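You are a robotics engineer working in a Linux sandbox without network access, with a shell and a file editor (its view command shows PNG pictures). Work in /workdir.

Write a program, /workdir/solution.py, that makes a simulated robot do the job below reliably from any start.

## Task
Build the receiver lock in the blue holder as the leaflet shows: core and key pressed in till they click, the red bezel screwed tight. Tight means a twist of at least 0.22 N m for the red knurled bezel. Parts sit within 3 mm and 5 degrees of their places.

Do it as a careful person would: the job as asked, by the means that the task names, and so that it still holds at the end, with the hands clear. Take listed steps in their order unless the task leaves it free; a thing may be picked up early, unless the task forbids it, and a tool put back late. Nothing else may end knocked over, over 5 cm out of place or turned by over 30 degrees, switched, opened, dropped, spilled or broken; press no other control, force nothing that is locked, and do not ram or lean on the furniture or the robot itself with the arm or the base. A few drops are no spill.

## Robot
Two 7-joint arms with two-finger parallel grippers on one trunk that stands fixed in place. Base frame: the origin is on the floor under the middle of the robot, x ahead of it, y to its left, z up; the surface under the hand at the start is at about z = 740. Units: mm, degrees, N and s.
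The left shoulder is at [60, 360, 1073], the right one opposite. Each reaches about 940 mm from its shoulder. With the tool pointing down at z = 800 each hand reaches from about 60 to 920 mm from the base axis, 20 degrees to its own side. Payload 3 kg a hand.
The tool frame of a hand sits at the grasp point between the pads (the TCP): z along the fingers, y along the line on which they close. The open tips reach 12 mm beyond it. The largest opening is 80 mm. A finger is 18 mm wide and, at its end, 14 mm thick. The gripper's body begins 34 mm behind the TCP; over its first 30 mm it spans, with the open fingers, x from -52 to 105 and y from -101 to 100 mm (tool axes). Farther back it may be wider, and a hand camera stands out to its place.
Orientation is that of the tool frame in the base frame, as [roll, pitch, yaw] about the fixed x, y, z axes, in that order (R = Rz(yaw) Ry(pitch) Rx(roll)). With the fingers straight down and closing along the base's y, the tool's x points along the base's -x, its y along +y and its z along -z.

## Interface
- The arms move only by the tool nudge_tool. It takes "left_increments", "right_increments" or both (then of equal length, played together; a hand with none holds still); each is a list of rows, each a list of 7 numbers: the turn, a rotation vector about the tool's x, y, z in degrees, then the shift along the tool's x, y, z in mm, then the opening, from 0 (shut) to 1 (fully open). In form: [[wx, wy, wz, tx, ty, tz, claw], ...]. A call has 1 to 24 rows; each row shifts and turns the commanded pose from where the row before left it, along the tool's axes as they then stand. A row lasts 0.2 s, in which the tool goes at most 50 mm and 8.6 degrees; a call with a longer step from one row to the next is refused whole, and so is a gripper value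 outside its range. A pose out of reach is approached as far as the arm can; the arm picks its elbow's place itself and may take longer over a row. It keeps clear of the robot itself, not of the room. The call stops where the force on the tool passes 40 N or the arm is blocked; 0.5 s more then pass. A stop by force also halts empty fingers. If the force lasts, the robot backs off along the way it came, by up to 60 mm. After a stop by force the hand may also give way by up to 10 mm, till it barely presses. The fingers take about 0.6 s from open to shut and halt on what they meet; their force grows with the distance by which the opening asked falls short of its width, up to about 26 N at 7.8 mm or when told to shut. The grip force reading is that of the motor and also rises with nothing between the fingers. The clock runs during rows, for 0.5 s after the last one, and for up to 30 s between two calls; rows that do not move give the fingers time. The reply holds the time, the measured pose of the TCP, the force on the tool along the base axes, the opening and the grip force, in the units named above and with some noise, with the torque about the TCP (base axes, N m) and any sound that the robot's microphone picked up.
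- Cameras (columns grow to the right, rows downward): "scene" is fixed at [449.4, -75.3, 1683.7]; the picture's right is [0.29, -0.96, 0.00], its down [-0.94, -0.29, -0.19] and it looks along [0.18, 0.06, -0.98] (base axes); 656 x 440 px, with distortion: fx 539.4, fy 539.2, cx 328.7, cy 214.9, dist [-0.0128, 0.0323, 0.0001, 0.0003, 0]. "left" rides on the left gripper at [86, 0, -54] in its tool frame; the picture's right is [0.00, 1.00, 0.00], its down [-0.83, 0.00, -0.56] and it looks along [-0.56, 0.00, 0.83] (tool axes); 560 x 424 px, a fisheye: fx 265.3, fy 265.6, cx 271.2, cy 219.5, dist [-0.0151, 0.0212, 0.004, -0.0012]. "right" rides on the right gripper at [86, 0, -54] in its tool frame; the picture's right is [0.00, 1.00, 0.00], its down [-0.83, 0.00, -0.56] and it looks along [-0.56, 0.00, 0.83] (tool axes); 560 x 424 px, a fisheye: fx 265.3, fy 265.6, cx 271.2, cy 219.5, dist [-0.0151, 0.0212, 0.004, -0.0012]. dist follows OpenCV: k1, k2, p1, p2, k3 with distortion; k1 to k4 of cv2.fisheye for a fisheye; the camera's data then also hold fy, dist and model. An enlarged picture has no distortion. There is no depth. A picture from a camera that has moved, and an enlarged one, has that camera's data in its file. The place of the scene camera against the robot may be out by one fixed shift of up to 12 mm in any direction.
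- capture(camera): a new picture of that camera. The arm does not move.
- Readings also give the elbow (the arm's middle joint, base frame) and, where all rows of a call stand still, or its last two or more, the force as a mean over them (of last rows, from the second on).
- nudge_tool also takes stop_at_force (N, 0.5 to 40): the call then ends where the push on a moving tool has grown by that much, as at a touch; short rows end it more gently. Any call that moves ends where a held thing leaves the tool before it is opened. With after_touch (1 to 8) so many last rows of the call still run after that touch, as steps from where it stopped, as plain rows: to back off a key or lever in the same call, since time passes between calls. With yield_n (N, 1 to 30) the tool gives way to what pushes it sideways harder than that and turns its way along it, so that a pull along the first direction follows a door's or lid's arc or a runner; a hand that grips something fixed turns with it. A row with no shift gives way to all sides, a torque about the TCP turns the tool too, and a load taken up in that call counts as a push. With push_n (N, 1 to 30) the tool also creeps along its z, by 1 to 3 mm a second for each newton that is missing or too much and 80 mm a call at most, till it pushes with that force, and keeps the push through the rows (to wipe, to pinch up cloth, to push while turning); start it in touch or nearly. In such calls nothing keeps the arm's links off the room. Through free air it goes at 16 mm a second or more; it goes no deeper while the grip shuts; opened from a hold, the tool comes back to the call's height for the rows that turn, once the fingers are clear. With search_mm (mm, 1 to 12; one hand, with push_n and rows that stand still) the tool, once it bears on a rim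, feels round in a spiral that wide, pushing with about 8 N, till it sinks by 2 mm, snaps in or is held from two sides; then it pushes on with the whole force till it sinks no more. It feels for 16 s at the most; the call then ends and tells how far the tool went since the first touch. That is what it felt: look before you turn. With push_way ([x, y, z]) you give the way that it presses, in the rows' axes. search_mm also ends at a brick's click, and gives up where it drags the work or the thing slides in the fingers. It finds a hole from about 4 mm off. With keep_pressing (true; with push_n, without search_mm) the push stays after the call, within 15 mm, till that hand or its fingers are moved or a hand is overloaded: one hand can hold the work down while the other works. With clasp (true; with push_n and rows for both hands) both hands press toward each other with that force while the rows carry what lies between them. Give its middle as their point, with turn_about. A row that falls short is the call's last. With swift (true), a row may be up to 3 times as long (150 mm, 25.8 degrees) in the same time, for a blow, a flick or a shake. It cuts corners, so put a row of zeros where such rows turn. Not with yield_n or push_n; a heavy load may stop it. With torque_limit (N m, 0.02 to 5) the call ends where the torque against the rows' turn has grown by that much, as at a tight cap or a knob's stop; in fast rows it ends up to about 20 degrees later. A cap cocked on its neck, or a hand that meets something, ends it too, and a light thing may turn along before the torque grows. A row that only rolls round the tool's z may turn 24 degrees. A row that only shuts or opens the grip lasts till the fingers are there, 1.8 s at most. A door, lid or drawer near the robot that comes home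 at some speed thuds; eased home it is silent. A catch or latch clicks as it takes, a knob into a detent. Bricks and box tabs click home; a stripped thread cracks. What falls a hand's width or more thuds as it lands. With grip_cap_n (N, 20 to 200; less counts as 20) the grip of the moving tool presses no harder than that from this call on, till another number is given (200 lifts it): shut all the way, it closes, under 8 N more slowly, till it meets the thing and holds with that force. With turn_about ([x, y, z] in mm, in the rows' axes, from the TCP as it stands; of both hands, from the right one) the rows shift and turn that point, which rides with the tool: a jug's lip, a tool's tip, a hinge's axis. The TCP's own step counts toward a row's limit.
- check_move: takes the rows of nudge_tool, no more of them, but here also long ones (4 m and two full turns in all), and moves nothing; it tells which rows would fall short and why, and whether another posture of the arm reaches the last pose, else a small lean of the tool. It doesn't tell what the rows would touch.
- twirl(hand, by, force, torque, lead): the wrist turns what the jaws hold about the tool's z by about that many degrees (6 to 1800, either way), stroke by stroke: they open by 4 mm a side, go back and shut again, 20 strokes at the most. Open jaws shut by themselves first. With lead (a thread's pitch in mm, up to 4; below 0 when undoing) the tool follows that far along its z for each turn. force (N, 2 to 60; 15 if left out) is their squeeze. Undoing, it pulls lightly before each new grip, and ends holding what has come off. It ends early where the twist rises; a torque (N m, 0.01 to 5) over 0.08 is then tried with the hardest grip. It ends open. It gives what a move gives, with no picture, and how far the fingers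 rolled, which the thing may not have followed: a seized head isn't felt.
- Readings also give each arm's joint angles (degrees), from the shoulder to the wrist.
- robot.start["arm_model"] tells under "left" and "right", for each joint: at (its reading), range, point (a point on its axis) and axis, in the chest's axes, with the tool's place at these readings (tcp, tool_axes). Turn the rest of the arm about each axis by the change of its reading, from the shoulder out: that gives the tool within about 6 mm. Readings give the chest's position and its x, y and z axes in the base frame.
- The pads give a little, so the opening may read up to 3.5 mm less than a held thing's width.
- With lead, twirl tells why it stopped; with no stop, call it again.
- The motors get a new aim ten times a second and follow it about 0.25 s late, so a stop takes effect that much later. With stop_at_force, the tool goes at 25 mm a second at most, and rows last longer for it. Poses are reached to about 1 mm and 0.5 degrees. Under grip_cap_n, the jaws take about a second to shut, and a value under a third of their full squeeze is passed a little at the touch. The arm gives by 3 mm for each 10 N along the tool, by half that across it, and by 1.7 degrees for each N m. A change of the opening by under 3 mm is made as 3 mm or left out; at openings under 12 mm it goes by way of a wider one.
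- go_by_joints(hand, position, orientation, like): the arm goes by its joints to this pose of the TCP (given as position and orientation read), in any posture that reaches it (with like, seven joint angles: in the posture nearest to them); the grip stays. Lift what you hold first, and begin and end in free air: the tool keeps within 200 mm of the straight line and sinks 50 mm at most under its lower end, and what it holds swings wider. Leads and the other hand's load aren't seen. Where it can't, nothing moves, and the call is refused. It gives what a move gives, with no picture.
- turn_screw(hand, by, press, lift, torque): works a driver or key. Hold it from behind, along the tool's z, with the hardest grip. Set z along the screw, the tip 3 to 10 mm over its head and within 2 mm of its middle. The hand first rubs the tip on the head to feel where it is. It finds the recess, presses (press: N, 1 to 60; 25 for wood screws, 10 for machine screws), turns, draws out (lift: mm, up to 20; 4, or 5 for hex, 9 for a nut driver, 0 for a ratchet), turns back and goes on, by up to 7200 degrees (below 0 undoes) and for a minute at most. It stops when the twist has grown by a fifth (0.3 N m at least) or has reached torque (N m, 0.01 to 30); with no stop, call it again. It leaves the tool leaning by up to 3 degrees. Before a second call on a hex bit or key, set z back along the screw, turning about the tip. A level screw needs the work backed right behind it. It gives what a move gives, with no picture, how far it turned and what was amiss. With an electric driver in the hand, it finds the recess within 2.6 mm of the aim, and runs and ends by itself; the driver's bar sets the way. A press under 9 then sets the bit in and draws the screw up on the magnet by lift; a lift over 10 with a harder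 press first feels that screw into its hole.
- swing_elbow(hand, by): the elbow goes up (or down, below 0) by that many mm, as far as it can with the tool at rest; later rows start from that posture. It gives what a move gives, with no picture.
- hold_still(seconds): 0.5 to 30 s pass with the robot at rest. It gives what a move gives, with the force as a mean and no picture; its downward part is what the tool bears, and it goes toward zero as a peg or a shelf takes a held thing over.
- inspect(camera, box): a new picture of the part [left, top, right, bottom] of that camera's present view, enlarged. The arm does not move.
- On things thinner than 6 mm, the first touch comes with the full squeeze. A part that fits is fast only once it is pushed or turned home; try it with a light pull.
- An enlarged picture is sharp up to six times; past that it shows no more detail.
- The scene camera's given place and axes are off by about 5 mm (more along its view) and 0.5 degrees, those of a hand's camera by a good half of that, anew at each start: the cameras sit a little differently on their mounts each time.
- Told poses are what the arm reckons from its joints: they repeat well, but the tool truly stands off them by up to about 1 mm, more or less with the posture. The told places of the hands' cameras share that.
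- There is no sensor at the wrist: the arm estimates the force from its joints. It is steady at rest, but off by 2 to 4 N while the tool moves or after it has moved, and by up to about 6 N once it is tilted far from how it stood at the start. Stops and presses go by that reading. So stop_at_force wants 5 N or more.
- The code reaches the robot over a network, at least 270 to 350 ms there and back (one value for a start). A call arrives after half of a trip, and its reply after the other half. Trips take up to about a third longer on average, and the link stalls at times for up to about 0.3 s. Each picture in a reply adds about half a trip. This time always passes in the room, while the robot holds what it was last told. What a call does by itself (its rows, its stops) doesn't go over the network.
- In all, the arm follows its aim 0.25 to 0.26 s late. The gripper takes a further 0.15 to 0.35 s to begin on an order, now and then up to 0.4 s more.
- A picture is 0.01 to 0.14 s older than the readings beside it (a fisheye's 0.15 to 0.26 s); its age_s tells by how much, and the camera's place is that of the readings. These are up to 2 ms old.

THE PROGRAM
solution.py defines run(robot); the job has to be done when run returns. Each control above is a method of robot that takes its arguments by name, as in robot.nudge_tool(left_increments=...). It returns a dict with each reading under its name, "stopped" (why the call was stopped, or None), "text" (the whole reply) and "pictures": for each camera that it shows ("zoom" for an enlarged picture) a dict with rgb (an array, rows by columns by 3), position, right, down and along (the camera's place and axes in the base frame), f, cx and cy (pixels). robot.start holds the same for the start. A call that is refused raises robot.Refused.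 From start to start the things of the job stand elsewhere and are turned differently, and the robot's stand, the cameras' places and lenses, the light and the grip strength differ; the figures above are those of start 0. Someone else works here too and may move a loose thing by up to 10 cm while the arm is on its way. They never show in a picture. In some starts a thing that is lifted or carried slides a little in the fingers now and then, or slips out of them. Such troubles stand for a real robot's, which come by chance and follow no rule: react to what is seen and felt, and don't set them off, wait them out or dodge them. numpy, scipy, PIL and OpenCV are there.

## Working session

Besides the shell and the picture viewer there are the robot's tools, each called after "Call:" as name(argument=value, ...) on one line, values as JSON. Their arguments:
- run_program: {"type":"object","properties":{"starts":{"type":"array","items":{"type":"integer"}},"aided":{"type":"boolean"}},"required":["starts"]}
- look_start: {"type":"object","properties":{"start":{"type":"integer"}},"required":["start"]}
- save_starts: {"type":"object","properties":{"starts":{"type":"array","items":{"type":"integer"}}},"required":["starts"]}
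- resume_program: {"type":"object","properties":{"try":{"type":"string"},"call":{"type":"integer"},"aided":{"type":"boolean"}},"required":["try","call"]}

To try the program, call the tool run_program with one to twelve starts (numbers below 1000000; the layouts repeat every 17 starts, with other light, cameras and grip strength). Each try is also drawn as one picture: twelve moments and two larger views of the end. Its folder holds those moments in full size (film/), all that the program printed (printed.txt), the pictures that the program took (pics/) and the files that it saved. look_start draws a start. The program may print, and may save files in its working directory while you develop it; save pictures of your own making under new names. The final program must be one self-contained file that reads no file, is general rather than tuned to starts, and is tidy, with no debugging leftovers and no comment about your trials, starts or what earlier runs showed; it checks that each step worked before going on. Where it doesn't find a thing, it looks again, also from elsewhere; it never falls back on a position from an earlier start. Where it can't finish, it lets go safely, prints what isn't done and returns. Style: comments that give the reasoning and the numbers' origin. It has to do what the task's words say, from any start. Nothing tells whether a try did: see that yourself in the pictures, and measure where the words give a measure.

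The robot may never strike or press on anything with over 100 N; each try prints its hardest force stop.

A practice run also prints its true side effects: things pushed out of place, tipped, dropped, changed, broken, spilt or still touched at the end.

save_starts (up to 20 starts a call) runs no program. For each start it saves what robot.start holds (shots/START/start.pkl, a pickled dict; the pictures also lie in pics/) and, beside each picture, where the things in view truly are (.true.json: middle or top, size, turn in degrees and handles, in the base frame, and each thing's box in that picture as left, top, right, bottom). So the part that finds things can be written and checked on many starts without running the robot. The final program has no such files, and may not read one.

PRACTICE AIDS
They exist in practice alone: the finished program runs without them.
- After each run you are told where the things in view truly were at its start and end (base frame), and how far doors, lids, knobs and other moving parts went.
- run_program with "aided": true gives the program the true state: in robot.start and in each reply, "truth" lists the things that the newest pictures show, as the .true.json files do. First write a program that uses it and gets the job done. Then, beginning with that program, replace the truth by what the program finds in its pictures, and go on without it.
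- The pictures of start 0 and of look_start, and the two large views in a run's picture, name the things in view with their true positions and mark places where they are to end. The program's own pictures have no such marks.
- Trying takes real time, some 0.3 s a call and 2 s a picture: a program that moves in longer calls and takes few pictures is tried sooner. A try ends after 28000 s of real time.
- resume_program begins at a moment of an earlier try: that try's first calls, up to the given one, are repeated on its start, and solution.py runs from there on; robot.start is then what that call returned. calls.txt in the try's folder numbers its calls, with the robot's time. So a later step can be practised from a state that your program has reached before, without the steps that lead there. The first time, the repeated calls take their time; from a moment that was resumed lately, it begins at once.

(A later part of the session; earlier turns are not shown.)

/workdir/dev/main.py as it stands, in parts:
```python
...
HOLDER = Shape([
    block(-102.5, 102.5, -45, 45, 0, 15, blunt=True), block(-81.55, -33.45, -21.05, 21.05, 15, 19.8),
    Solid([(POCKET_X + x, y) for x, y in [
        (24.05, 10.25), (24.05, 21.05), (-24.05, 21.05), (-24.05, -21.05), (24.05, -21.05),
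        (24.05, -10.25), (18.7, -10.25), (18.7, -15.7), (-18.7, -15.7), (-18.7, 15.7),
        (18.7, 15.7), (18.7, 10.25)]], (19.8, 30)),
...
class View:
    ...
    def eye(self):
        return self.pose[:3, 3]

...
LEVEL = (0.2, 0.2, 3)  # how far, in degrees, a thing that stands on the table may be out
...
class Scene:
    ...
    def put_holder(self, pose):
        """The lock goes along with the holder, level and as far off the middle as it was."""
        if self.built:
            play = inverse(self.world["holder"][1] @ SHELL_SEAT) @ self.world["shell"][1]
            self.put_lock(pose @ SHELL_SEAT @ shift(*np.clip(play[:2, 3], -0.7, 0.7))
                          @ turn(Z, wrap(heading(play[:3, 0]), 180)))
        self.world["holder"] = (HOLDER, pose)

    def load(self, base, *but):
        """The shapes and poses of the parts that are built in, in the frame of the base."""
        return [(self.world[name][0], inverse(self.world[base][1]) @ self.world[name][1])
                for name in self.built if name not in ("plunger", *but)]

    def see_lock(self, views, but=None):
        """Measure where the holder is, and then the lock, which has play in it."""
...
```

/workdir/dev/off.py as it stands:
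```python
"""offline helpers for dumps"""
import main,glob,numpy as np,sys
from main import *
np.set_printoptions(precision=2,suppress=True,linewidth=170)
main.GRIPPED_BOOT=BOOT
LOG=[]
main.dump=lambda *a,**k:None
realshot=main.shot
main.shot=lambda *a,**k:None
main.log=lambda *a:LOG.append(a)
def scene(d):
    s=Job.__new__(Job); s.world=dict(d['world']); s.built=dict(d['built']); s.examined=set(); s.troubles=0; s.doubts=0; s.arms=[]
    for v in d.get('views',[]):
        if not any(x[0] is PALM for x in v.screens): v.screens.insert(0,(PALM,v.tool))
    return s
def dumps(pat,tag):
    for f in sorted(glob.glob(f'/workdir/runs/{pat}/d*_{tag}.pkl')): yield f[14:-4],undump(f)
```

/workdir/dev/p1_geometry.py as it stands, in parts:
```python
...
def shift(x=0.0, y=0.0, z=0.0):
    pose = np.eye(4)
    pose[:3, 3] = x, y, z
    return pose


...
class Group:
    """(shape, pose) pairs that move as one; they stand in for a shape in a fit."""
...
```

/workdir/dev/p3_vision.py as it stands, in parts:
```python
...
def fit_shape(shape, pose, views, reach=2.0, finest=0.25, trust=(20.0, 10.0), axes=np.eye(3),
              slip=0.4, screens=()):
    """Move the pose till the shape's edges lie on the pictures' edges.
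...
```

View /workdir/tmp/m.png

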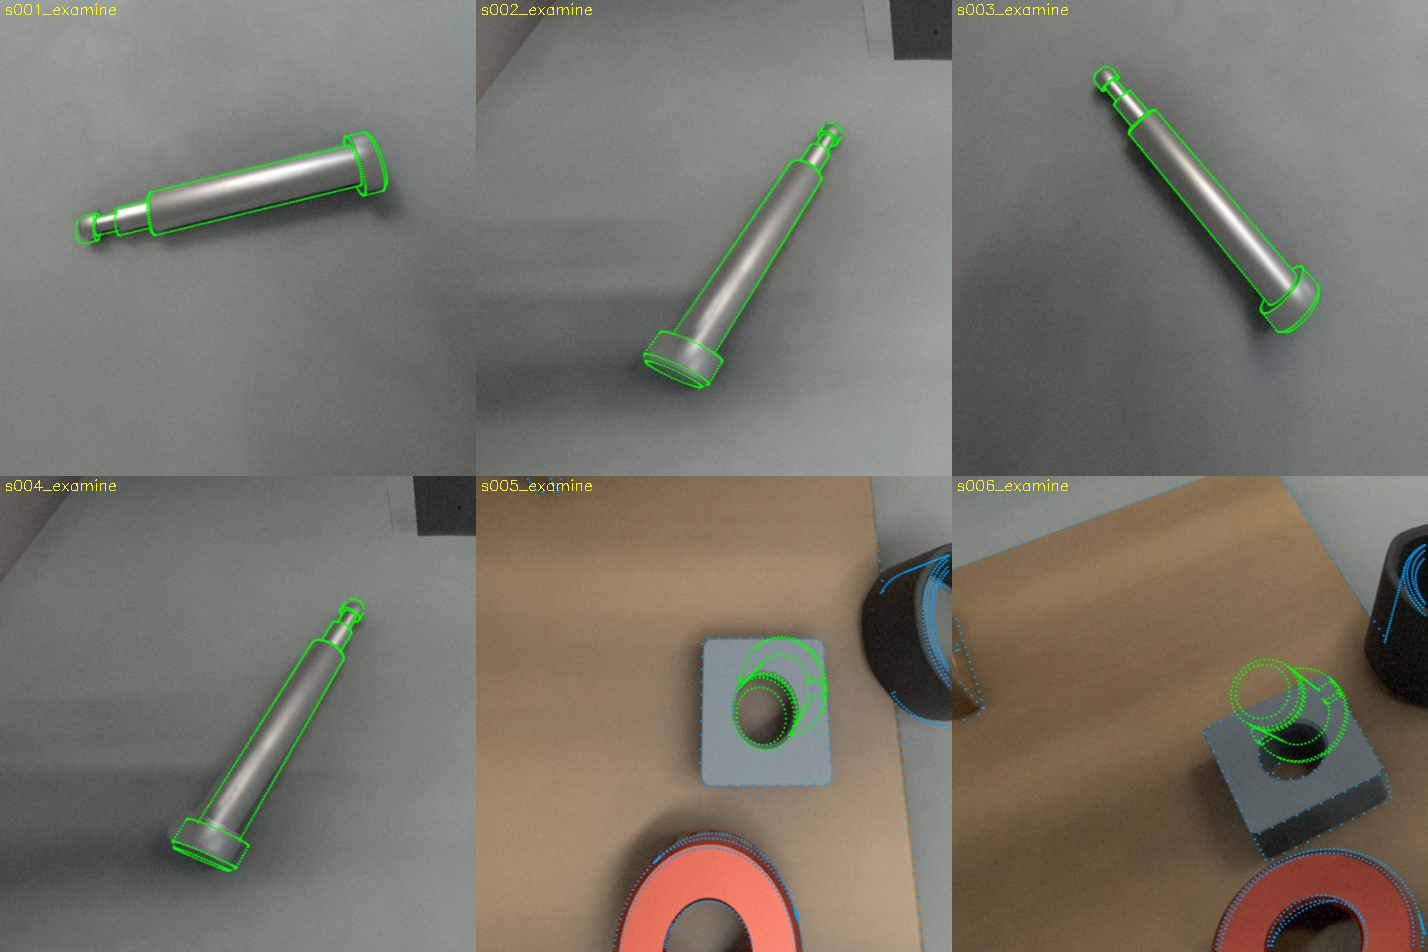

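```bash
cd /workdir && sed -n '/===== key/,$p' runs/021_start8/out.txt | grep -v "swung\|SAVED\|near" | cut -c1-170 | awk '/^    s/{printf " %s",$1; next}{printf "\n%s",$0}' | head -40; echo; for k in 3 6 7; do grep -B5 "no clear way" runs/021_start$k/out.txt | grep -v '^    s' | cut -c1-150; done
```

```text
[1245] ===== key 973.6
[1254] examined key 0.61 [602.25 -20.15 775.63] [0.05 0.   1.  ] [([601.0, -20.0, 775.0], 3, -90.0)] s109_examine s110_examine
[1254] pick key left 0.03 15.8 [ 0.  0. 47.] [ 0.  0. -1.]
[1261] aim 0.68 0.68 123.76 [-0.71 -0.83 -0.43] [-1.01  0.99 -1.21] s111_aim
[1264] aim 0.73 0.75 102.04 [0.38 1.66 1.78] [ 0.78 -0.85  0.78] s112_aim
[1269] at grip [ 0.13  0.1  -0.96] [1.2 0.3 1.9]
[1270] closed 5.5 28.8 [1.2 0.3 1.8]
[1273] held 0.68 0.59 [0.02 0.07 0.33] [ 0.78 -1.32 -1.04] 5.5 29.0 s113_held
[1273] seating 0.07 1.38
[1276] held 0.6 0.58 [-0.26 -0.08  0.3 ] [-0.1   0.74  0.23] 5.5 28.9 s114_held
[1277] holder 0.48 2025.02 [2.36 0.01 1.27] [-0.1  -0.35  1.47]
[1278] lock 0.47 [-0.08 -0.19 -0.02] [-0.31 -0.08 -1.18] s115_target
[1290] held 0.7 0.62 [ 0.15  0.1  -0.16] [-0.21 -0.25 -0.03] 5.5 28.8 s116_held
[1292] holder 0.59 3693.01 [1.19 0.67 1.18] [-0.04 -0.5   1.17]
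[1292] lock 0.55 [-0.11 -0.19 -0.  ] [-0.16  0.18 -1.08] s117_target
[1310] lined up [-0.45 -0.23  1.53] [-0.23  0.45  0.42] [1.1 0.6 1. ]
[1320] lowered 4 [0.43 0.46 6.33] [0.7 0.9 5. ]
key: the key didn't go in
[1328] TROUBLE [([589.0, -147.0, 880.0], 1, -75.0)]
[1329] held 0.7 0.61 [-0.1   0.08 -0.01] [-0.13 -0.48 -0.15] 5.5 29.1 s118_held
[1329] seating 0.38 1.19
[1332] held 0.61 0.56 [-0.33 -0.03  0.3 ] [-0.04  0.76  0.2 ] 5.5 28.9 s119_held
[1333] holder 0.49 2047.44 [1.02 0.37 1.49] [-0.05 -0.21  1.5 ]
[1333] lock 0.45 [-0.09 -0.17 -0.03] [-0.18  0.06 -0.77] s120_target
[1346] held 0.68 0.63 [ 0.44  0.02 -0.32] [-0.05 -0.44 -0.01] 5.5 29.5 s121_held
[1347] holder 0.56 3705.65 [1.01 0.44 1.34] [-0.09 -0.28  0.79]
[1348] lock 0.54 [-0.16 -0.18  0.11] [-0.07  0.07 -0.57] s122_target
[1365] lined up [0.06 0.26 2.12] [-0.36  0.1   0.02] [-0.9 -0.3  2. ]
[1375] lowered 4 [0.04 0.57 5.12] [-0.3  2.   4.9]
[1380] press 858.5 [-0.5  2.1  4.2]
[1384] press 857.6 [-0.3  1.9  4.8]
[1388] call nudge_tool left 1065.9 snap None
[1388] press 855.9 [-0.1  2.1  4.5]
[1388] pressed [0.34 0.37 0.82] [-0.1  2.1  4.5]
[1399] holder 0.64 1612.94 [-0.86  0.15  0.74] [-0.06 -0.16 -1.2 ]
[1399] lock 0.63 [-0.18 -0.35  0.07] [-0.18  0.13  1.61]
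[1400] review 0.51 136.65 [ 0.5   0.72 -0.65] [ 0.21  0.56 -1.16] [0.5, 0.5, 0.21, 0.1, 0.07, 0.04, 0.04, 0.02, 0.02, 0.04, 0.09] [([590.0, -147.0, 833.0], 1, -74.0)] s123_review
The lock is built.
[ 560] aim 0.63 0.57 237.37 [-0.06  0.14  0.12] [0.02 0.08 0.04]
[ 569] at grip [ 0.37  0.5  -0.12] [0.8 2.2 2.8]
[ 571] closed 14.2 35.9 [1.8 2.1 2.8]
core: no clear way for the right hand
[ 523] seating inf 92.63
[ 523] meet [540.   0. 850.] [ 0.17 -0.3  -0.94] 0.28 [-0.74  0.61 -0.28]
[ 529] held 0.63 0.34 [-0.05 -0.02  0.02] [ 0.29 -0.01  0.1 ] 11.4 39.0
core: no clear way for the right hand
[ 205] seating inf 90.13
[ 206] meet [540.   0. 850.] [ 0.3  -0.17 -0.94] 0.44 [-0.71  0.67 -0.21]
[ 216] swung left 87.2 0.66 [-1.7  -0.03  1.42 -0.21 -3.04  0.37  2.96]
[ 219] held 0.6 0.37 [ 0.01 -0.03 -0.05] [ 0.01 -0.05 -0.  ] 35.9 39.2
shell: no clear way for the right hand
```

```bash
cd /workdir/dev && cat > t21.py <<'E'
from off import *
import time
k=int(sys.argv[2]); 
for i,(f,d) in enumerate(dumps(sys.argv[1],'lock')):
    if i%2!=k: continue
    out=[]
    for off in (0,1):
        s=scene(d); LOG.clear(); t=time.time()
        if off:
            a=np.random.default_rng(i).uniform(0,6.3); s.put_holder(shift(30*math.cos(a),30*math.sin(a))@s.world['holder'][1])
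        try: s.see_lock(d['views'],d['but'])
        except Trouble as e: pass
        h=LOG[0]
        v=d['views'][-1]; 
        g=Group([(HOLDER,np.eye(4)),*s.load('holder',d['but'])])
        last=fit_shape(g,s.world['holder'][1],[v],0.4,finest=0.4,trust=(LEVEL,1),screens=[s.world[d['but']]] if d['but'] else [])
        out+=[round(h[1],2),round(last.share,2)]
    print(f,len(d['built']),len(d['views']),d['but'],*out,flush=True)
E
for k in 0 1; do OMP_NUM_THREADS=1 python3 t21.py '021_start[0358]' $k > ../tmp/e$k.txt & done; wait; cat ../tmp/e?.txt | awk '{k=$2" "$3" "$4; n[k]++; if(!(k in a)||$5<a[k])a[k]=$5; if(!(k in b)||$6<b[k])b[k]=$6; if($7>c[k])c[k]=$7; if($8>d[k])d[k]=$8} END{for(k in n)print k,"n",n[k],"right min",a[k],b[k],"wrong max",c[k],d[k]}' | sort
```

```text
0 1 None n 4 right min 0.52 0.52 wrong max 0.14 0.09
0 2 None n 4 right min 0.54 0.58 wrong max 0.25 0.09
1 1 None n 6 right min 0.43 0.43 wrong max 0.18 0.08
1 1 shell n 4 right min 0.73 0.73 wrong max 0.27 0.27
1 2 None n 6 right min 0.38 0.32 wrong max 0.18 0.09
2 1 None n 3 right min 0.43 0.39 wrong max 0.14 0.06
2 1 pin n 6 right min 0.42 0.43 wrong max 0.13 0.1
2 2 None n 3 right min 0.52 0.61 wrong max 0.15 0.14
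3 1 None n 3 right min 0.39 0.4 wrong max 0.16 0.11
3 1 plunger n 3 right min 0.66 0.66 wrong max 0.12 0.08
3 2 None n 3 right min 0.47 0.61 wrong max 0.12 0.08
4 1 None n 3 right min 0.44 0.43 wrong max 0.1 0.07
4 1 barrel n 3 right min 0.59 0.59 wrong max 0.16 0.15
4 2 None n 3 right min 0.5 0.61 wrong max 0.14 0.07
5 1 None n 7 right min 0.36 0.35 wrong max 0.14 0.09
5 1 core n 3 right min 0.59 0.58 wrong max 0.11 0.08
5 2 None n 6 right min 0.43 0.52 wrong max 0.12 0.11
6 1 None n 2 right min 0.43 0.43 wrong max 0.09 0.05
6 1 boot n 4 right min 0.34 0.35 wrong max 0.14 0.12
6 2 None n 2 right min 0.47 0.55 wrong max 0.12 0.07
7 1 None n 5 right min 0.48 0.44 wrong max 0.18 0.11
7 1 bezel n 4 right min 0.49 0.43 wrong max 0.12 0.08
7 2 None n 3 right min 0.55 0.6 wrong max 0.1 0.07
8 1 key n 2 right min 0.58 0.58 wrong max 0.1 0.05
```

```bash
cd /workdir; ls; wc -l dev/p[0-9]*_*.py; cat dev/p1_geometry.py dev/p2_models.py
```

```text
dev
pics
runs
shots
solution.py
start0
tmp
   368 dev/p1_geometry.py
   163 dev/p2_models.py
   268 dev/p3_vision.py
   196 dev/p4_search.py
   383 dev/p5_arm.py
   154 dev/p6_grips.py
   257 dev/p7_scene.py
   384 dev/p8_job.py
    44 dev/p9_dev.py
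  2217 total
import math
from contextlib import suppress
from functools import cache, cached_property
from itertools import product

import cv2
import numpy as np
from scipy.ndimage import map_coordinates
from scipy.sparse import csr_matrix
from scipy.spatial.transform import Rotation

# ----------------------------------------------------------------------------
# Poses: 4 x 4 matrices, in mm and degrees
# ----------------------------------------------------------------------------

X, Y, Z = np.eye(3)


def unit(v):
    v = np.asarray(v, float)
    return v / (np.linalg.norm(v, axis=-1, keepdims=True) + 1e-12)


def shift(x=0.0, y=0.0, z=0.0):
    pose = np.eye(4)
    pose[:3, 3] = x, y, z
    return pose


def turn(axis, degrees):
    pose = np.eye(4)
    pose[:3, :3] = cv2.Rodrigues(np.radians(degrees) * np.asarray(axis, float))[0]
    return pose


def frame(x, y, z, origin=(0, 0, 0)):
    pose = np.eye(4)
    pose[:3] = np.stack([x, y, z, origin], axis=1)
    return pose


def inverse(pose):
    back = np.eye(4)
    back[:3, :3] = pose[:3, :3].T
    back[:3, 3] = -pose[:3, :3].T @ pose[:3, 3]
    return back


def apply(pose, points):
    return np.asarray(points, float) @ pose[:3, :3].T + pose[:3, 3]


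def turn_of(pose):
    """The pose's rotation vector, in degrees."""
    return Rotation.from_matrix(pose[:3, :3]).as_rotvec(degrees=True)


def distance_between(a, b):
    """How far two poses are apart, in mm; a degree counts as one."""
    step = inverse(a) @ b
    return max(np.linalg.norm(step[:3, 3]), np.linalg.norm(turn_of(step)))


def angle_between(a, b):
    return math.degrees(math.acos(np.clip(unit(a) @ unit(b), -1, 1)))


def heading(v):
    return math.degrees(math.atan2(v[1], v[0]))


def wrap(degrees, period=360.0):
    return (degrees + period / 2) % period - period / 2


def about(point, motion):
    """The motion, made about a point instead of the origin."""
    return shift(*point) @ motion @ shift(*-np.asarray(point, float))


def twist(step):
    """The motion for six numbers: a rotation vector in radians and a shift."""
    return shift(*step[3:]) @ turn(step[:3], math.degrees(1))


# ----------------------------------------------------------------------------
# Shapes: they give edges to match in pictures and distances to keep clear of
# ----------------------------------------------------------------------------

CONVEX, CONCAVE, SMOOTH, ALWAYS = range(4)


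def rectangle(x0, x1, y0, y1, radius=0.0):
    if not radius:
        return [(x0, y0), (x1, y0), (x1, y1), (x0, y1)]
    centres = rectangle(x0 + radius, x1 - radius, y0 + radius, y1 - radius)
    return [(x + radius * math.cos(a), y + radius * math.sin(a))
            for k, (x, y) in enumerate(centres)
            for a in np.radians(180 + 90 * k + np.linspace(0, 90, 5))]


def stations(length, spacing):
    """Fractions of a length, about one spacing apart and clear of its ends."""
    count = max(1, round(length / spacing))
    return (np.arange(count) + 0.5) / count


class Solid:
    """An anticlockwise outline, drawn out over a span of z or, with no span, turned about z.

    A cut is taken away from the other solids of its shape. A blunt solid has no edges to go by.
    """

    def __init__(self, outline, span=None, pose=np.eye(4), cut=False, blunt=False):
        self.outline, self.span = np.array(outline, float), span
        self.pose, self.cut, self.blunt = pose, cut, blunt
        self.sides = np.roll(self.outline, -1, axis=0) - self.outline
        self.normals = unit(self.sides[:, ::-1] * [1, -1])
        (x0, y0), (x1, y1) = self.outline.min(axis=0), self.outline.max(axis=0)
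        limits = ((x0, x1), (y0, y1), span) if span else ((-x1, x1), (-x1, x1), (y0, y1))
        corners = apply(pose, np.stack(np.meshgrid(*limits), axis=-1).reshape(-1, 3))
        self.low, self.high = corners.min(axis=0), corners.max(axis=0)

    @cached_property
    def table(self):
        """Signed distance to the outline on a grid that reaches 15 mm beyond it."""
        low, high = self.outline.min(axis=0) - 15, self.outline.max(axis=0) + 15
        cell = max(0.2, (high - low).max() / 250)
        grid = np.stack(np.meshgrid(*[np.arange(a, b, cell) for a, b in zip(low, high)],
                                    indexing="ij"), axis=-1)
        nearest, inside = np.full(grid.shape[:2], 1e9), np.zeros(grid.shape[:2], bool)
        for start, side in zip(self.outline, self.sides):
            offset = grid - start
            if side[1]:
                part = offset[..., 1] / side[1]
                within = (offset[..., 1] >= 0) != (offset[..., 1] >= side[1])
                inside ^= within & (offset[..., 0] < part * side[0])
            if self.span or start[0] or side[0]:  # the axis of a turned solid is no surface
                foot = np.clip(offset @ side / (side @ side), 0, 1)[..., None] * side
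                nearest = np.minimum(nearest, np.linalg.norm(offset - foot, axis=-1))
        return low, cell, np.where(inside, -nearest, nearest)

    def distance(self, points):
        local = apply(inverse(self.pose), points).T
        flat = local[:2] if self.span else np.stack([np.hypot(local[0], local[1]), local[2]])
        low, cell, table = self.table
        index = (flat - low[:, None]) / cell
        held = np.clip(index, 0, np.array(table.shape)[:, None] - 1)
        distance = map_coordinates(table, held, order=1) + cell * np.hypot(*(index - held))
        if not self.span:
            return distance
        ends = np.maximum(self.span[0] - local[2], local[2] - self.span[1])
        return np.where((distance > 0) & (ends > 0), np.hypot(distance, ends),
                        np.maximum(distance, ends))

    def edges(self, spacing):
        """Rows of point, direction, the normals of the two faces that meet there, and kind."""
        rows = []
        for k, (corner, side) in enumerate(zip(self.outline, self.sides)):
            before, after = self.normals[k - 1], self.normals[k]
            kind = CONVEX if before @ side < 0 else CONCAVE
            if self.span:
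                z0, z1 = self.span
                kind = SMOOTH if before @ after > 0.9 else kind
                for s in stations(z1 - z0, spacing):
                    rows.append([*corner, z0 + s * (z1 - z0), *Z, *before, 0, *after, 0, kind])
                for s in stations(np.linalg.norm(side), spacing):
                    for z, face in ((z0, -Z), (z1, Z)):
                        rows.append([*(corner + s * side), z, *unit(side), 0, *after, 0, *face,
                                     CONVEX])
            elif corner[0] > 0:
                for a in 2 * np.pi * stations(2 * np.pi * corner[0], spacing):
                    c, s = math.cos(a), math.sin(a)
                    rows.append([v for r, z in (corner,) for v in (r * c, r * s, z)] + [-s, c, 0]
                                + [v for r, z in (before, after) for v in (r * c, r * s, z)]
                                + [kind])
        rows = np.array(rows)
        rows[:, :12] = (rows[:, :12].reshape(-1, 3) @ self.pose[:3, :3].T).reshape(-1, 12)
        rows[:, :3] += self.pose[:3, 3]
        if self.cut:
            rows[:, 12] = ALWAYS
        return rows

    def meridian(self, spacing):
        """Rows of point, direction and normal along the outline."""
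        return np.array([[*(corner + s * side), *unit(side), *normal]
                         for corner, side, normal in zip(self.outline, self.sides, self.normals)
                         for s in stations(np.linalg.norm(side), spacing)])

    def skin(self, spacing):
        """Points spread over the surface, corners included."""
        rim = np.vstack([self.outline, self.meridian(spacing)[:, :2]])
        if self.span:
            levels = np.linspace(*self.span, 2 + int((self.span[1] - self.span[0]) / spacing))
            grid = np.stack(np.meshgrid(*[a + (b - a) * stations(b - a, spacing) for a, b in
                                          zip(rim.min(axis=0), rim.max(axis=0))]), axis=-1)
            points = [(*p, z) for p in rim for z in levels]
            points += [(*p, z) for p in grid.reshape(-1, 2) for z in self.span]
        else:
            points = [(r * math.cos(a), r * math.sin(a), z) for r, z in rim
                      for a in 2 * np.pi * stations(2 * np.pi * r, spacing)]
        points = apply(self.pose, points)
        return points[np.abs(self.distance(points)) < 0.05 * spacing + 0.1]


def block(x0, x1, y0, y1, z0, z1, radius=0.0, **more):
    return Solid(rectangle(x0, x1, y0, y1, radius), (z0, z1), **more)


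class Shape:
    """Solids less cuts.

    The spacing is that of the edge points and sets the detail. The period is the turn about z
    after which the shape looks the same; it is 0 for a round one.
    """

    def __init__(self, solids, spacing=0.8, period=360):
        self.solids, self.spacing, self.period = solids, spacing, period
        self.low = np.min([s.low for s in solids if not s.cut], axis=0)
        self.high = np.max([s.high for s in solids if not s.cut], axis=0)
        self.middle = (self.low + self.high) / 2
        self.radius = np.linalg.norm(self.high - self.low) / 2

    def distance(self, points):
        distance = np.min([s.distance(points) for s in self.solids if not s.cut], axis=0)
        for solid in self.solids:
            if solid.cut:
                distance = np.maximum(distance, -solid.distance(points))
        return distance

    def on_surface(self, points):
        return np.abs(self.distance(points)) < 0.3

    @cached_property
    def skin(self):
        points = np.vstack([s.skin(2.5 * self.spacing) for s in self.solids if not s.cut])
        return points[self.on_surface(points)]

    @cached_property
    def creases(self):
        rows = np.vstack([s.edges(self.spacing) for s in self.solids if not s.blunt])
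        for solid in self.solids:
            if solid.cut:
                rows = rows[(rows[:, 12] == ALWAYS) | (solid.distance(rows[:, :3]) > -0.07)]
        points = rows[:, :3]
        # Where two solids join flush, or a cut runs out into the air, nothing is to be seen:
        # there the distance is the same on both sides of the line, across it and in depth.
        across = [rows[:, 6:9], rows[:, 9:12]]
        bend = sum(self.distance(points + 0.7 * n) + self.distance(points - 0.7 * n)
                   - 2 * self.distance(points) for n in across)
        sharp = (np.abs(bend) > 0.08) | (rows[:, 12] == SMOOTH)
        return rows[self.on_surface(points) & sharp]

    @cached_property
    def flanks(self):
        """The outer faces of the turned solids, whose contours depend on the viewpoint."""
        rows = [s.meridian(self.spacing) for s in self.solids if not s.span and not s.cut]
        rows = np.vstack(rows) if rows else np.zeros((0, 6))
        return rows[rows[:, 4] > 0.1]

    @cached_property
    def voxels(self):
        """What is solid, shrunk so far that a grazing line of sight passes."""
        cell = 0.4 * self.spacing
        solid = np.zeros(np.ceil((self.high - self.low) / cell).astype(int) + 1, bool)
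        for part in sorted(self.solids, key=lambda s: s.cut):
            first = np.maximum((part.low - self.low) / cell - 1, 0).astype(int)
            last = np.minimum((part.high - self.low) / cell + 2, solid.shape).astype(int)
            box = tuple(slice(a, b) for a, b in zip(first, last))
            depth = -part.distance(np.mgrid[box].reshape(3, -1).T * cell + self.low)
            depth = depth.reshape(last - first)
            if part.cut:
                solid[box] &= depth < -0.8 * cell
            else:
                solid[box] |= depth > 0.8 * cell
        return cell, solid

    def hides(self, points, eye):
        """Whether this shape lies between each point and the eye."""
        rays = unit(eye - points) + 1e-9
        a, b = (self.low - points) / rays, (self.high - points) / rays
        enter = np.maximum(np.minimum(a, b).max(axis=1), 0)
        leave = np.maximum(a, b).min(axis=1)
        covered, crossing = np.zeros(len(points), bool), enter < leave
        if crossing.any():
            cell, solid = self.voxels
            enter, leave = enter[crossing, None], leave[crossing, None]
            count = min(60, 2 + int((leave - enter).max() / self.spacing))
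            along = enter + (leave - enter) * stations(count, 1) ** 1.3
            samples = points[crossing, None] + along[..., None] * rays[crossing, None]
            index = np.rint((samples - self.low) / cell).astype(int)
            covered[crossing] = solid[index[..., 0], index[..., 1], index[..., 2]].any(axis=1)
        return covered

    def edges_from(self, eye):
        """Points and directions of the edges and contours that show from there."""
        rows = self.creases
        sight = eye - rows[:, :3]
        facing = sum((sight * rows[:, k:k + 3]).sum(axis=1) > 0 for k in (6, 9))
        shown = np.choose(rows[:, 12].astype(int), [facing > 0, facing == 2, facing == 1, True])
        found = [rows[shown, :6]]
        r, z, dr, dz, nr, nz = self.flanks.T
        cosine = (r - nz * (eye[2] - z) / nr) / max(math.hypot(eye[0], eye[1]), 1e-6)
        for side in (-1, 1):
            a = math.atan2(eye[1], eye[0]) + side * np.arccos(np.clip(cosine, -1, 1))
            c, s = np.cos(a), np.sin(a)
            found.append(np.stack([r * c, r * s, z, dr * c, dr * s, dz], 1)[np.abs(cosine) < 1])
        found = np.vstack(found)
        found = found[~self.hides(found[:, :3], eye)]
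        return found[:, :3], found[:, 3:]


class Lines:
    """Straight edges that always show; they stand in for a shape in a fit."""

    def __init__(self, ends, spacing):
        self.spacing = spacing
        self.rows = np.array([[*(a + s * (b - a)), *unit(b - a)] for a, b in np.array(ends, float)
                              for s in stations(np.linalg.norm(b - a), spacing)])
        self.middle = self.rows[:, :3].mean(axis=0)

    def edges_from(self, _eye):
        return self.rows[:, :3], self.rows[:, 3:]


class Group:
    """(shape, pose) pairs that move as one; they stand in for a shape in a fit."""

    def __init__(self, members):
        self.members, self.spacing = members, members[0][0].spacing
        self.middle = np.mean([apply(pose, shape.middle) for shape, pose in members], axis=0)

    def edges_from(self, eye):
        found = []
        for shape, pose in self.members:
            points, directions = shape.edges_from(apply(inverse(pose), eye))
            points, directions = apply(pose, points), directions @ pose[:3, :3].T
            shown = ~hidden([m for m in self.members if m[0] is not shape], points, eye)
            found.append(np.hstack([points, directions])[shown])
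        found = np.vstack(found)
        return found[:, :3], found[:, 3:]


def hidden(things, points, eye):
    """Whether any of the (shape, pose) pairs lies between each point and the eye."""
    covered = np.zeros(len(points), bool)
    for shape, pose in things:
        back = inverse(pose)
        covered[~covered] = shape.hides(apply(back, points[~covered]), apply(back, eye))
    return covered


def clearance(poses, points, things, limit=20.0):
    """For each pose, how near the points carried by it come to the (shape, pose) pairs."""
    poses = np.reshape(poses, (-1, 4, 4))
    nearest = np.full(len(poses), limit)
    middle = points.mean(axis=0)
    radius = np.linalg.norm(points - middle, axis=1).max()
    for shape, pose in things:
        relative = inverse(pose) @ poses
        centres = relative[:, :3, :3] @ middle + relative[:, :3, 3]
        outside = centres - np.clip(centres, shape.low, shape.high)
        near = np.flatnonzero(np.linalg.norm(outside, axis=1) < radius + limit)
        local = points @ relative[near, :3, :3].transpose(0, 2, 1) + relative[near, None, :3, 3]
        close = ((local > shape.low - limit) & (local < shape.high + limit)).all(axis=2)
        if close.any():
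            np.minimum.at(nearest, near[np.nonzero(close)[0]], shape.distance(local[close]))
    return nearest
# ----------------------------------------------------------------------------
# The things, in mm, as measured in enlarged pictures taken from several sides.
# A part's z is its axis, pointing up as it is built in; its x lies along the holder.
# ----------------------------------------------------------------------------

TABLE_Z = 740.0
TABLE = (Shape([block(0, 1500, -1000, 1000, -200, 0)]), shift(z=TABLE_Z))
ALONG_X = frame(Y, Z, X)  # for outlines in y and z
ALONG_Y = frame(X, Z, -Y)  # for outlines in x and z


def both_sides(half):
    """An outline from its right half, which runs upward."""
    return half + [(-x, y) for x, y in reversed(half) if x]


def v_rest(x, y, half):
    return Solid(both_sides(half), (x - 3.05, x + 3.05), shift(y=y) @ ALONG_X)


POCKET_X = -57.5
HOLDER = Shape([
    block(-102.5, 102.5, -45, 45, 0, 15, blunt=True), block(-81.55, -33.45, -21.05, 21.05, 15, 19.8),
    Solid([(POCKET_X + x, y) for x, y in [
        (24.05, 10.25), (24.05, 21.05), (-24.05, 21.05), (-24.05, -21.05), (24.05, -21.05),
        (24.05, -10.25), (18.7, -10.25), (18.7, -15.7), (-18.7, -15.7), (-18.7, 15.7),
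        (18.7, 15.7), (18.7, 10.25)]], (19.8, 30)),
    *[v_rest(x, 0, [(15.1, 15), (15.1, 31.8), (12.1, 31.8), (0, 19.5)]) for x in (1.55, 45.55)],
    block(48.65, 98.7, -7.1, 7.1, 15, 18.5)], spacing=1.5)

PLATE = Shape([block(-102, 102, -44.5, 44.5, 0, 14.5)], spacing=3)  # its rounded edges, from afar
LABEL = Shape([block(-48, 58, -42, -25, 12, 16)], spacing=1.5)  # its lettering

BOARD = Shape([
    block(-120, 120, -110, 110, 0, 9),
    block(59, 91, -77, -53, 9, 23), block(71, 79, -66.5, -63.5, 9, 23.1, cut=True, blunt=True),
    block(74, 102, -4, 24, 9, 21), block(-34, -6, -4, 24, 9, 16),
    Solid([(0, 9), (6.8, 9), (6.8, 21.1), (0, 21.1)], pose=shift(88, 10), cut=True),
    Solid([(0, 9), (3.8, 9), (3.8, 16.1), (0, 16.1)], pose=shift(-20, 10), cut=True),
    *[v_rest(x, 78, [(16, 9), (16, 24), (10, 24), (0, 13.7)]) for x in (-22, 30)]], spacing=2.5)

LEAFLET = Shape([Solid([(-96.5, 0), (96.5, 0), (38, 265)], (-210, 210), ALONG_X)], spacing=6)

SHELL = Shape([
    block(-18, 18, -15, 15, 0, 24, radius=4),
    Solid([(10.1, 24), (14.96, 24), (14.96, 49), (13.96, 50), (12.9, 50), (12.9, 59.3), (12.2, 60),
           (10.9, 60), (10.1, 59.2)]),
    Solid([(0, -18), (6, -18), (6, 18), (0, 18)], pose=shift(z=11) @ ALONG_X, cut=True),
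    Solid([(0, 20), (10.1, 20), (10.1, 25), (0, 25)], cut=True, blunt=True),
    block(-2.46, 2.46, 9.8, 12.9, 55.8, 60.1, cut=True),
    block(-2.46, 2.46, -12.9, -9.8, 55.8, 60.1, cut=True)], period=180)

PIN = Shape([Solid([
    (0, 0), (3.6, 0), (5, 2), (5, 7.5), (3.2, 7.5), (3.2, 16.6), (5, 16.6), (5, 30.4), (7.2, 30.4),
    (8, 31.2), (8, 119.9), (11.9, 119.9), (11.9, 128.3), (10.2, 130), (0, 130)])], 1.0, period=0)

PLUNGER = Shape([Solid([
    (0, 0), (2.2, 0), (3.2, 1), (3.2, 5.3), (8.88, 5.3), (9.87, 6.3), (9.87, 18.7), (9.27, 19.3),
    (0, 19.3)])], period=0)

BARREL = Shape([
    Solid([(6.53, 0), (8.88, 0), (9.9, 1), (9.9, 26), (7.35, 26), (6.53, 25.2)]),
    block(-1.85, 1.85, 9.6, 12.35, 22, 26), block(-1.85, 1.85, -12.35, -9.6, 22, 26),
    block(6.2, 9.9, -2, 2, 22.5, 26.1, cut=True), block(-9.9, -6.2, -2, 2, 22.5, 26.1, cut=True)],
    period=180)

CORE = Shape([
    Solid([(0, 0), (4.85, 0), (6.2, 1.36), (6.2, 4), (5.7, 4), (5.7, 5.1), (6.2, 5.1), (6.2, 22),
           (9.5, 22), (9.5, 23.75), (7.62, 23.75), (7.62, 26), (7.42, 26), (7.42, 31.3), (6.85, 32),
           (0, 32)]),
    block(6, 9.35, -1.4, 1.4, 19, 22), block(-9.35, -6, -1.4, 1.4, 19, 22),
    block(-4.05, 4.05, -1.35, 1.35, 8, 32.05, cut=True)], period=180)

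BOOT = Shape([Solid([
    (15.2, 1), (16.2, 0), (17.3, 0), (17.9, 0.6), (17.9, 25.4), (17.3, 26), (16.2, 26),
    (15.2, 25)])], period=0)

BOOT_GRIP = 33.5  # the pads touch the boot at a reading of 35; this holds it with about 2 N

BEZEL = Shape([Solid([
    (13.3, 0), (17.5, 0), (18.03, 0.5), (18.03, 13.6), (16.63, 15), (8.55, 15), (8.55, 12.5),
    (13.3, 12.5)])], period=0)

KEY = Shape([
    Solid(both_sides([(6.8, 28.2), (11.8, 33.2), (11.8, 48.8), (7.5, 53)]), (-2.87, 2.87), ALONG_Y),
    Solid(both_sides([(1, 0), (3.07, 3), (3.07, 24.2), (6.55, 24.2), (6.55, 28.2)]), (-1, 1),
          ALONG_Y)], period=180)

# The gripper, in the tool frame; one finger, with its pad's face at y = 0.
TIP_Z = 12.2
FINGER = Shape([
    Solid(both_sides([(8.6, -6.3), (8.6, 7.5), (7.2, 10.8), (4, TIP_Z)]), (-14.3, 0), ALONG_Y),
    Solid([(8.2, -6.3), (17.5, -22), (11, -23), (11, -34), (26, -34), (26, -22), (16, -6.3)],
          (-9.5, 9.5), ALONG_X)], spacing=1.2)
PALM = Shape([block(-20, 20, -101, 101, -108, -33)], spacing=5)  # hides the top of the hand's view
HAND = Shape([
    *PALM.solids, block(-52, -28, -17, 17, -80, -44),
    block(78, 111, -16, 16, -84, -46), block(19, 95, -8, 8, -98, -66),
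    block(-30, 30, -90, 90, -160, -108), Solid([(0, -300), (46, -300), (46, -108), (0, -108)])],
    spacing=5)
MOUNT = shift(86, 0, -54) @ turn(Y, -34.22) @ turn(Z, 90)  # the hand's camera, as it is told
DOWN = frame(-X, Y, -Z)  # fingers down, camera toward the robot


def finger_poses(tool, opening):
    return [tool @ side @ shift(y=opening / 2) for side in (np.eye(4), turn(Z, 180))]


def hand_outline(tool, opening):
    return [(HAND, tool)] + [(FINGER, pose) for pose in finger_poses(tool, opening)]


def pad_lines(opening):
    """The borders of the black pads and of the white fingertips, as the hand's camera sees them."""
    ends = np.array([
        [(-7.6, 8.16, -6.3), (7.6, 8.16, -6.3)], [(8.6, 9.39, -5.3), (8.6, 9.39, 7)],
        [(8.6, 14.29, -5.3), (8.6, 14.29, 7)], [(-8.6, 0.5, -6.3), (-8.6, 7.6, -6.3)],
        [(8.6, 0.5, -6.3), (8.6, 9, -6.3)], [(8.6, 1, 8.95), (8.6, 13.3, 8.95)]])
    ends[..., 1] += opening / 2
    return Lines([*ends, *(ends * [1, -1, 1])], spacing=0.5)


class Part:
    """How a part is handled.

    zones: where pads may press, as (from z, to z, width, roll); at roll 0 they close along y,
        and None stands for any roll.
    hold: the grip for building it in, as (height on the axis, the tool's z there, leans).
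    seat: its place when built in, in the frame of the shell.
    mouth: how far above that place it may first touch the rest.
    drop: how far above that place it is guided well enough to be let go.
    stances: the leans of its axis at which it rests on the table.
    tint: its colour against the table's, as logarithms: brightness, red to green, green to blue.
    """

    def __init__(self, name, shape, zones, hold, seat, mouth, drop, stances, tint):
        self.name, self.shape, self.zones, self.hold = name, shape, zones, hold
        self.seat, self.mouth, self.drop, self.stances = seat, mouth, drop, stances
        self.tint = tint


LEANS = (0, -10, 10, -20, 20, -30, 30)
PIN_STROKE = 33  # the pin is laid on the rests with its tip 2.6 mm short of the shell
BEZEL_TORQUE = 0.3  # N m; 0.22 is asked for
SHELL_SEAT = shift(POCKET_X, 0, 19.8)  # in the frame of the holder
PARTS = [  # in the order of the leaflet
    Part("shell", SHELL, [(25, 49, 30, None), (1, 23, 30, 0), (1, 23, 36, 90), (51, 59, 25.8, None)],
         (42, 3, LEANS), shift(), 10.2, 0, (0, 90, 180), (0, 0, 0)),
    Part("pin", PIN, [(45, 110, 16, None)], (66, 3, (90, -90, 75, -75, 105, -105)),
         shift(18 - 30.4, 0, 11) @ ALONG_X, 8, 0, (87.5,), (-0.2, 0.05, 0.05)),
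    Part("plunger", PLUNGER, [(6.3, 18.7, 19.7, None)], (15.5, 9, (0,)),
         shift(z=14.7), 45.3, 35.5, (0, 90, 180), (-0.5, 0, 0)),
    Part("barrel", BARREL, [(1, 26, 19.8, None)], (22.2, 9, (0,)),
         shift(z=34), 26, 12, (0, 90, 180), (-0.55, 0.2, 0.55)),
    Part("core", CORE, [(24, 31.4, 15, None), (1.4, 21, 12.4, None)], (27.8, 9, (0,)),
         shift(z=38), 22, 3, (0, 81, 180), (-0.4, 0.05, 0.1)),
    Part("boot", BOOT, [(1, 25, 35.8, None)], (15, 9, (0,)), shift(z=24), 46, 28, (0, 90, 180), (-1.5, 0.05, 0.05)),
    Part("bezel", BEZEL, [(0.5, 13.6, 36, None)], (6.5, 9, (0,)),
         shift(z=49.5), 20.5, 11, (0, 180), (-0.3, 0.62, 0.15)),
    Part("key", KEY, [(29, 52, 5.8, 0), (33, 49, 23.6, 90)], (44, 3, LEANS),
         shift(z=45.8), 24.2, 0, (90,), (-0.3, 0.42, 0.55))]
BOARD_PLACES = {"pin": [shift(-72, 78, 25) @ ALONG_X],  # on the board's rests and in its stand
                "key": [shift(75, -65, 9) @ turn(X, lean) for lean in (-7, -3.5, 0, 3.5, 7)]}
```

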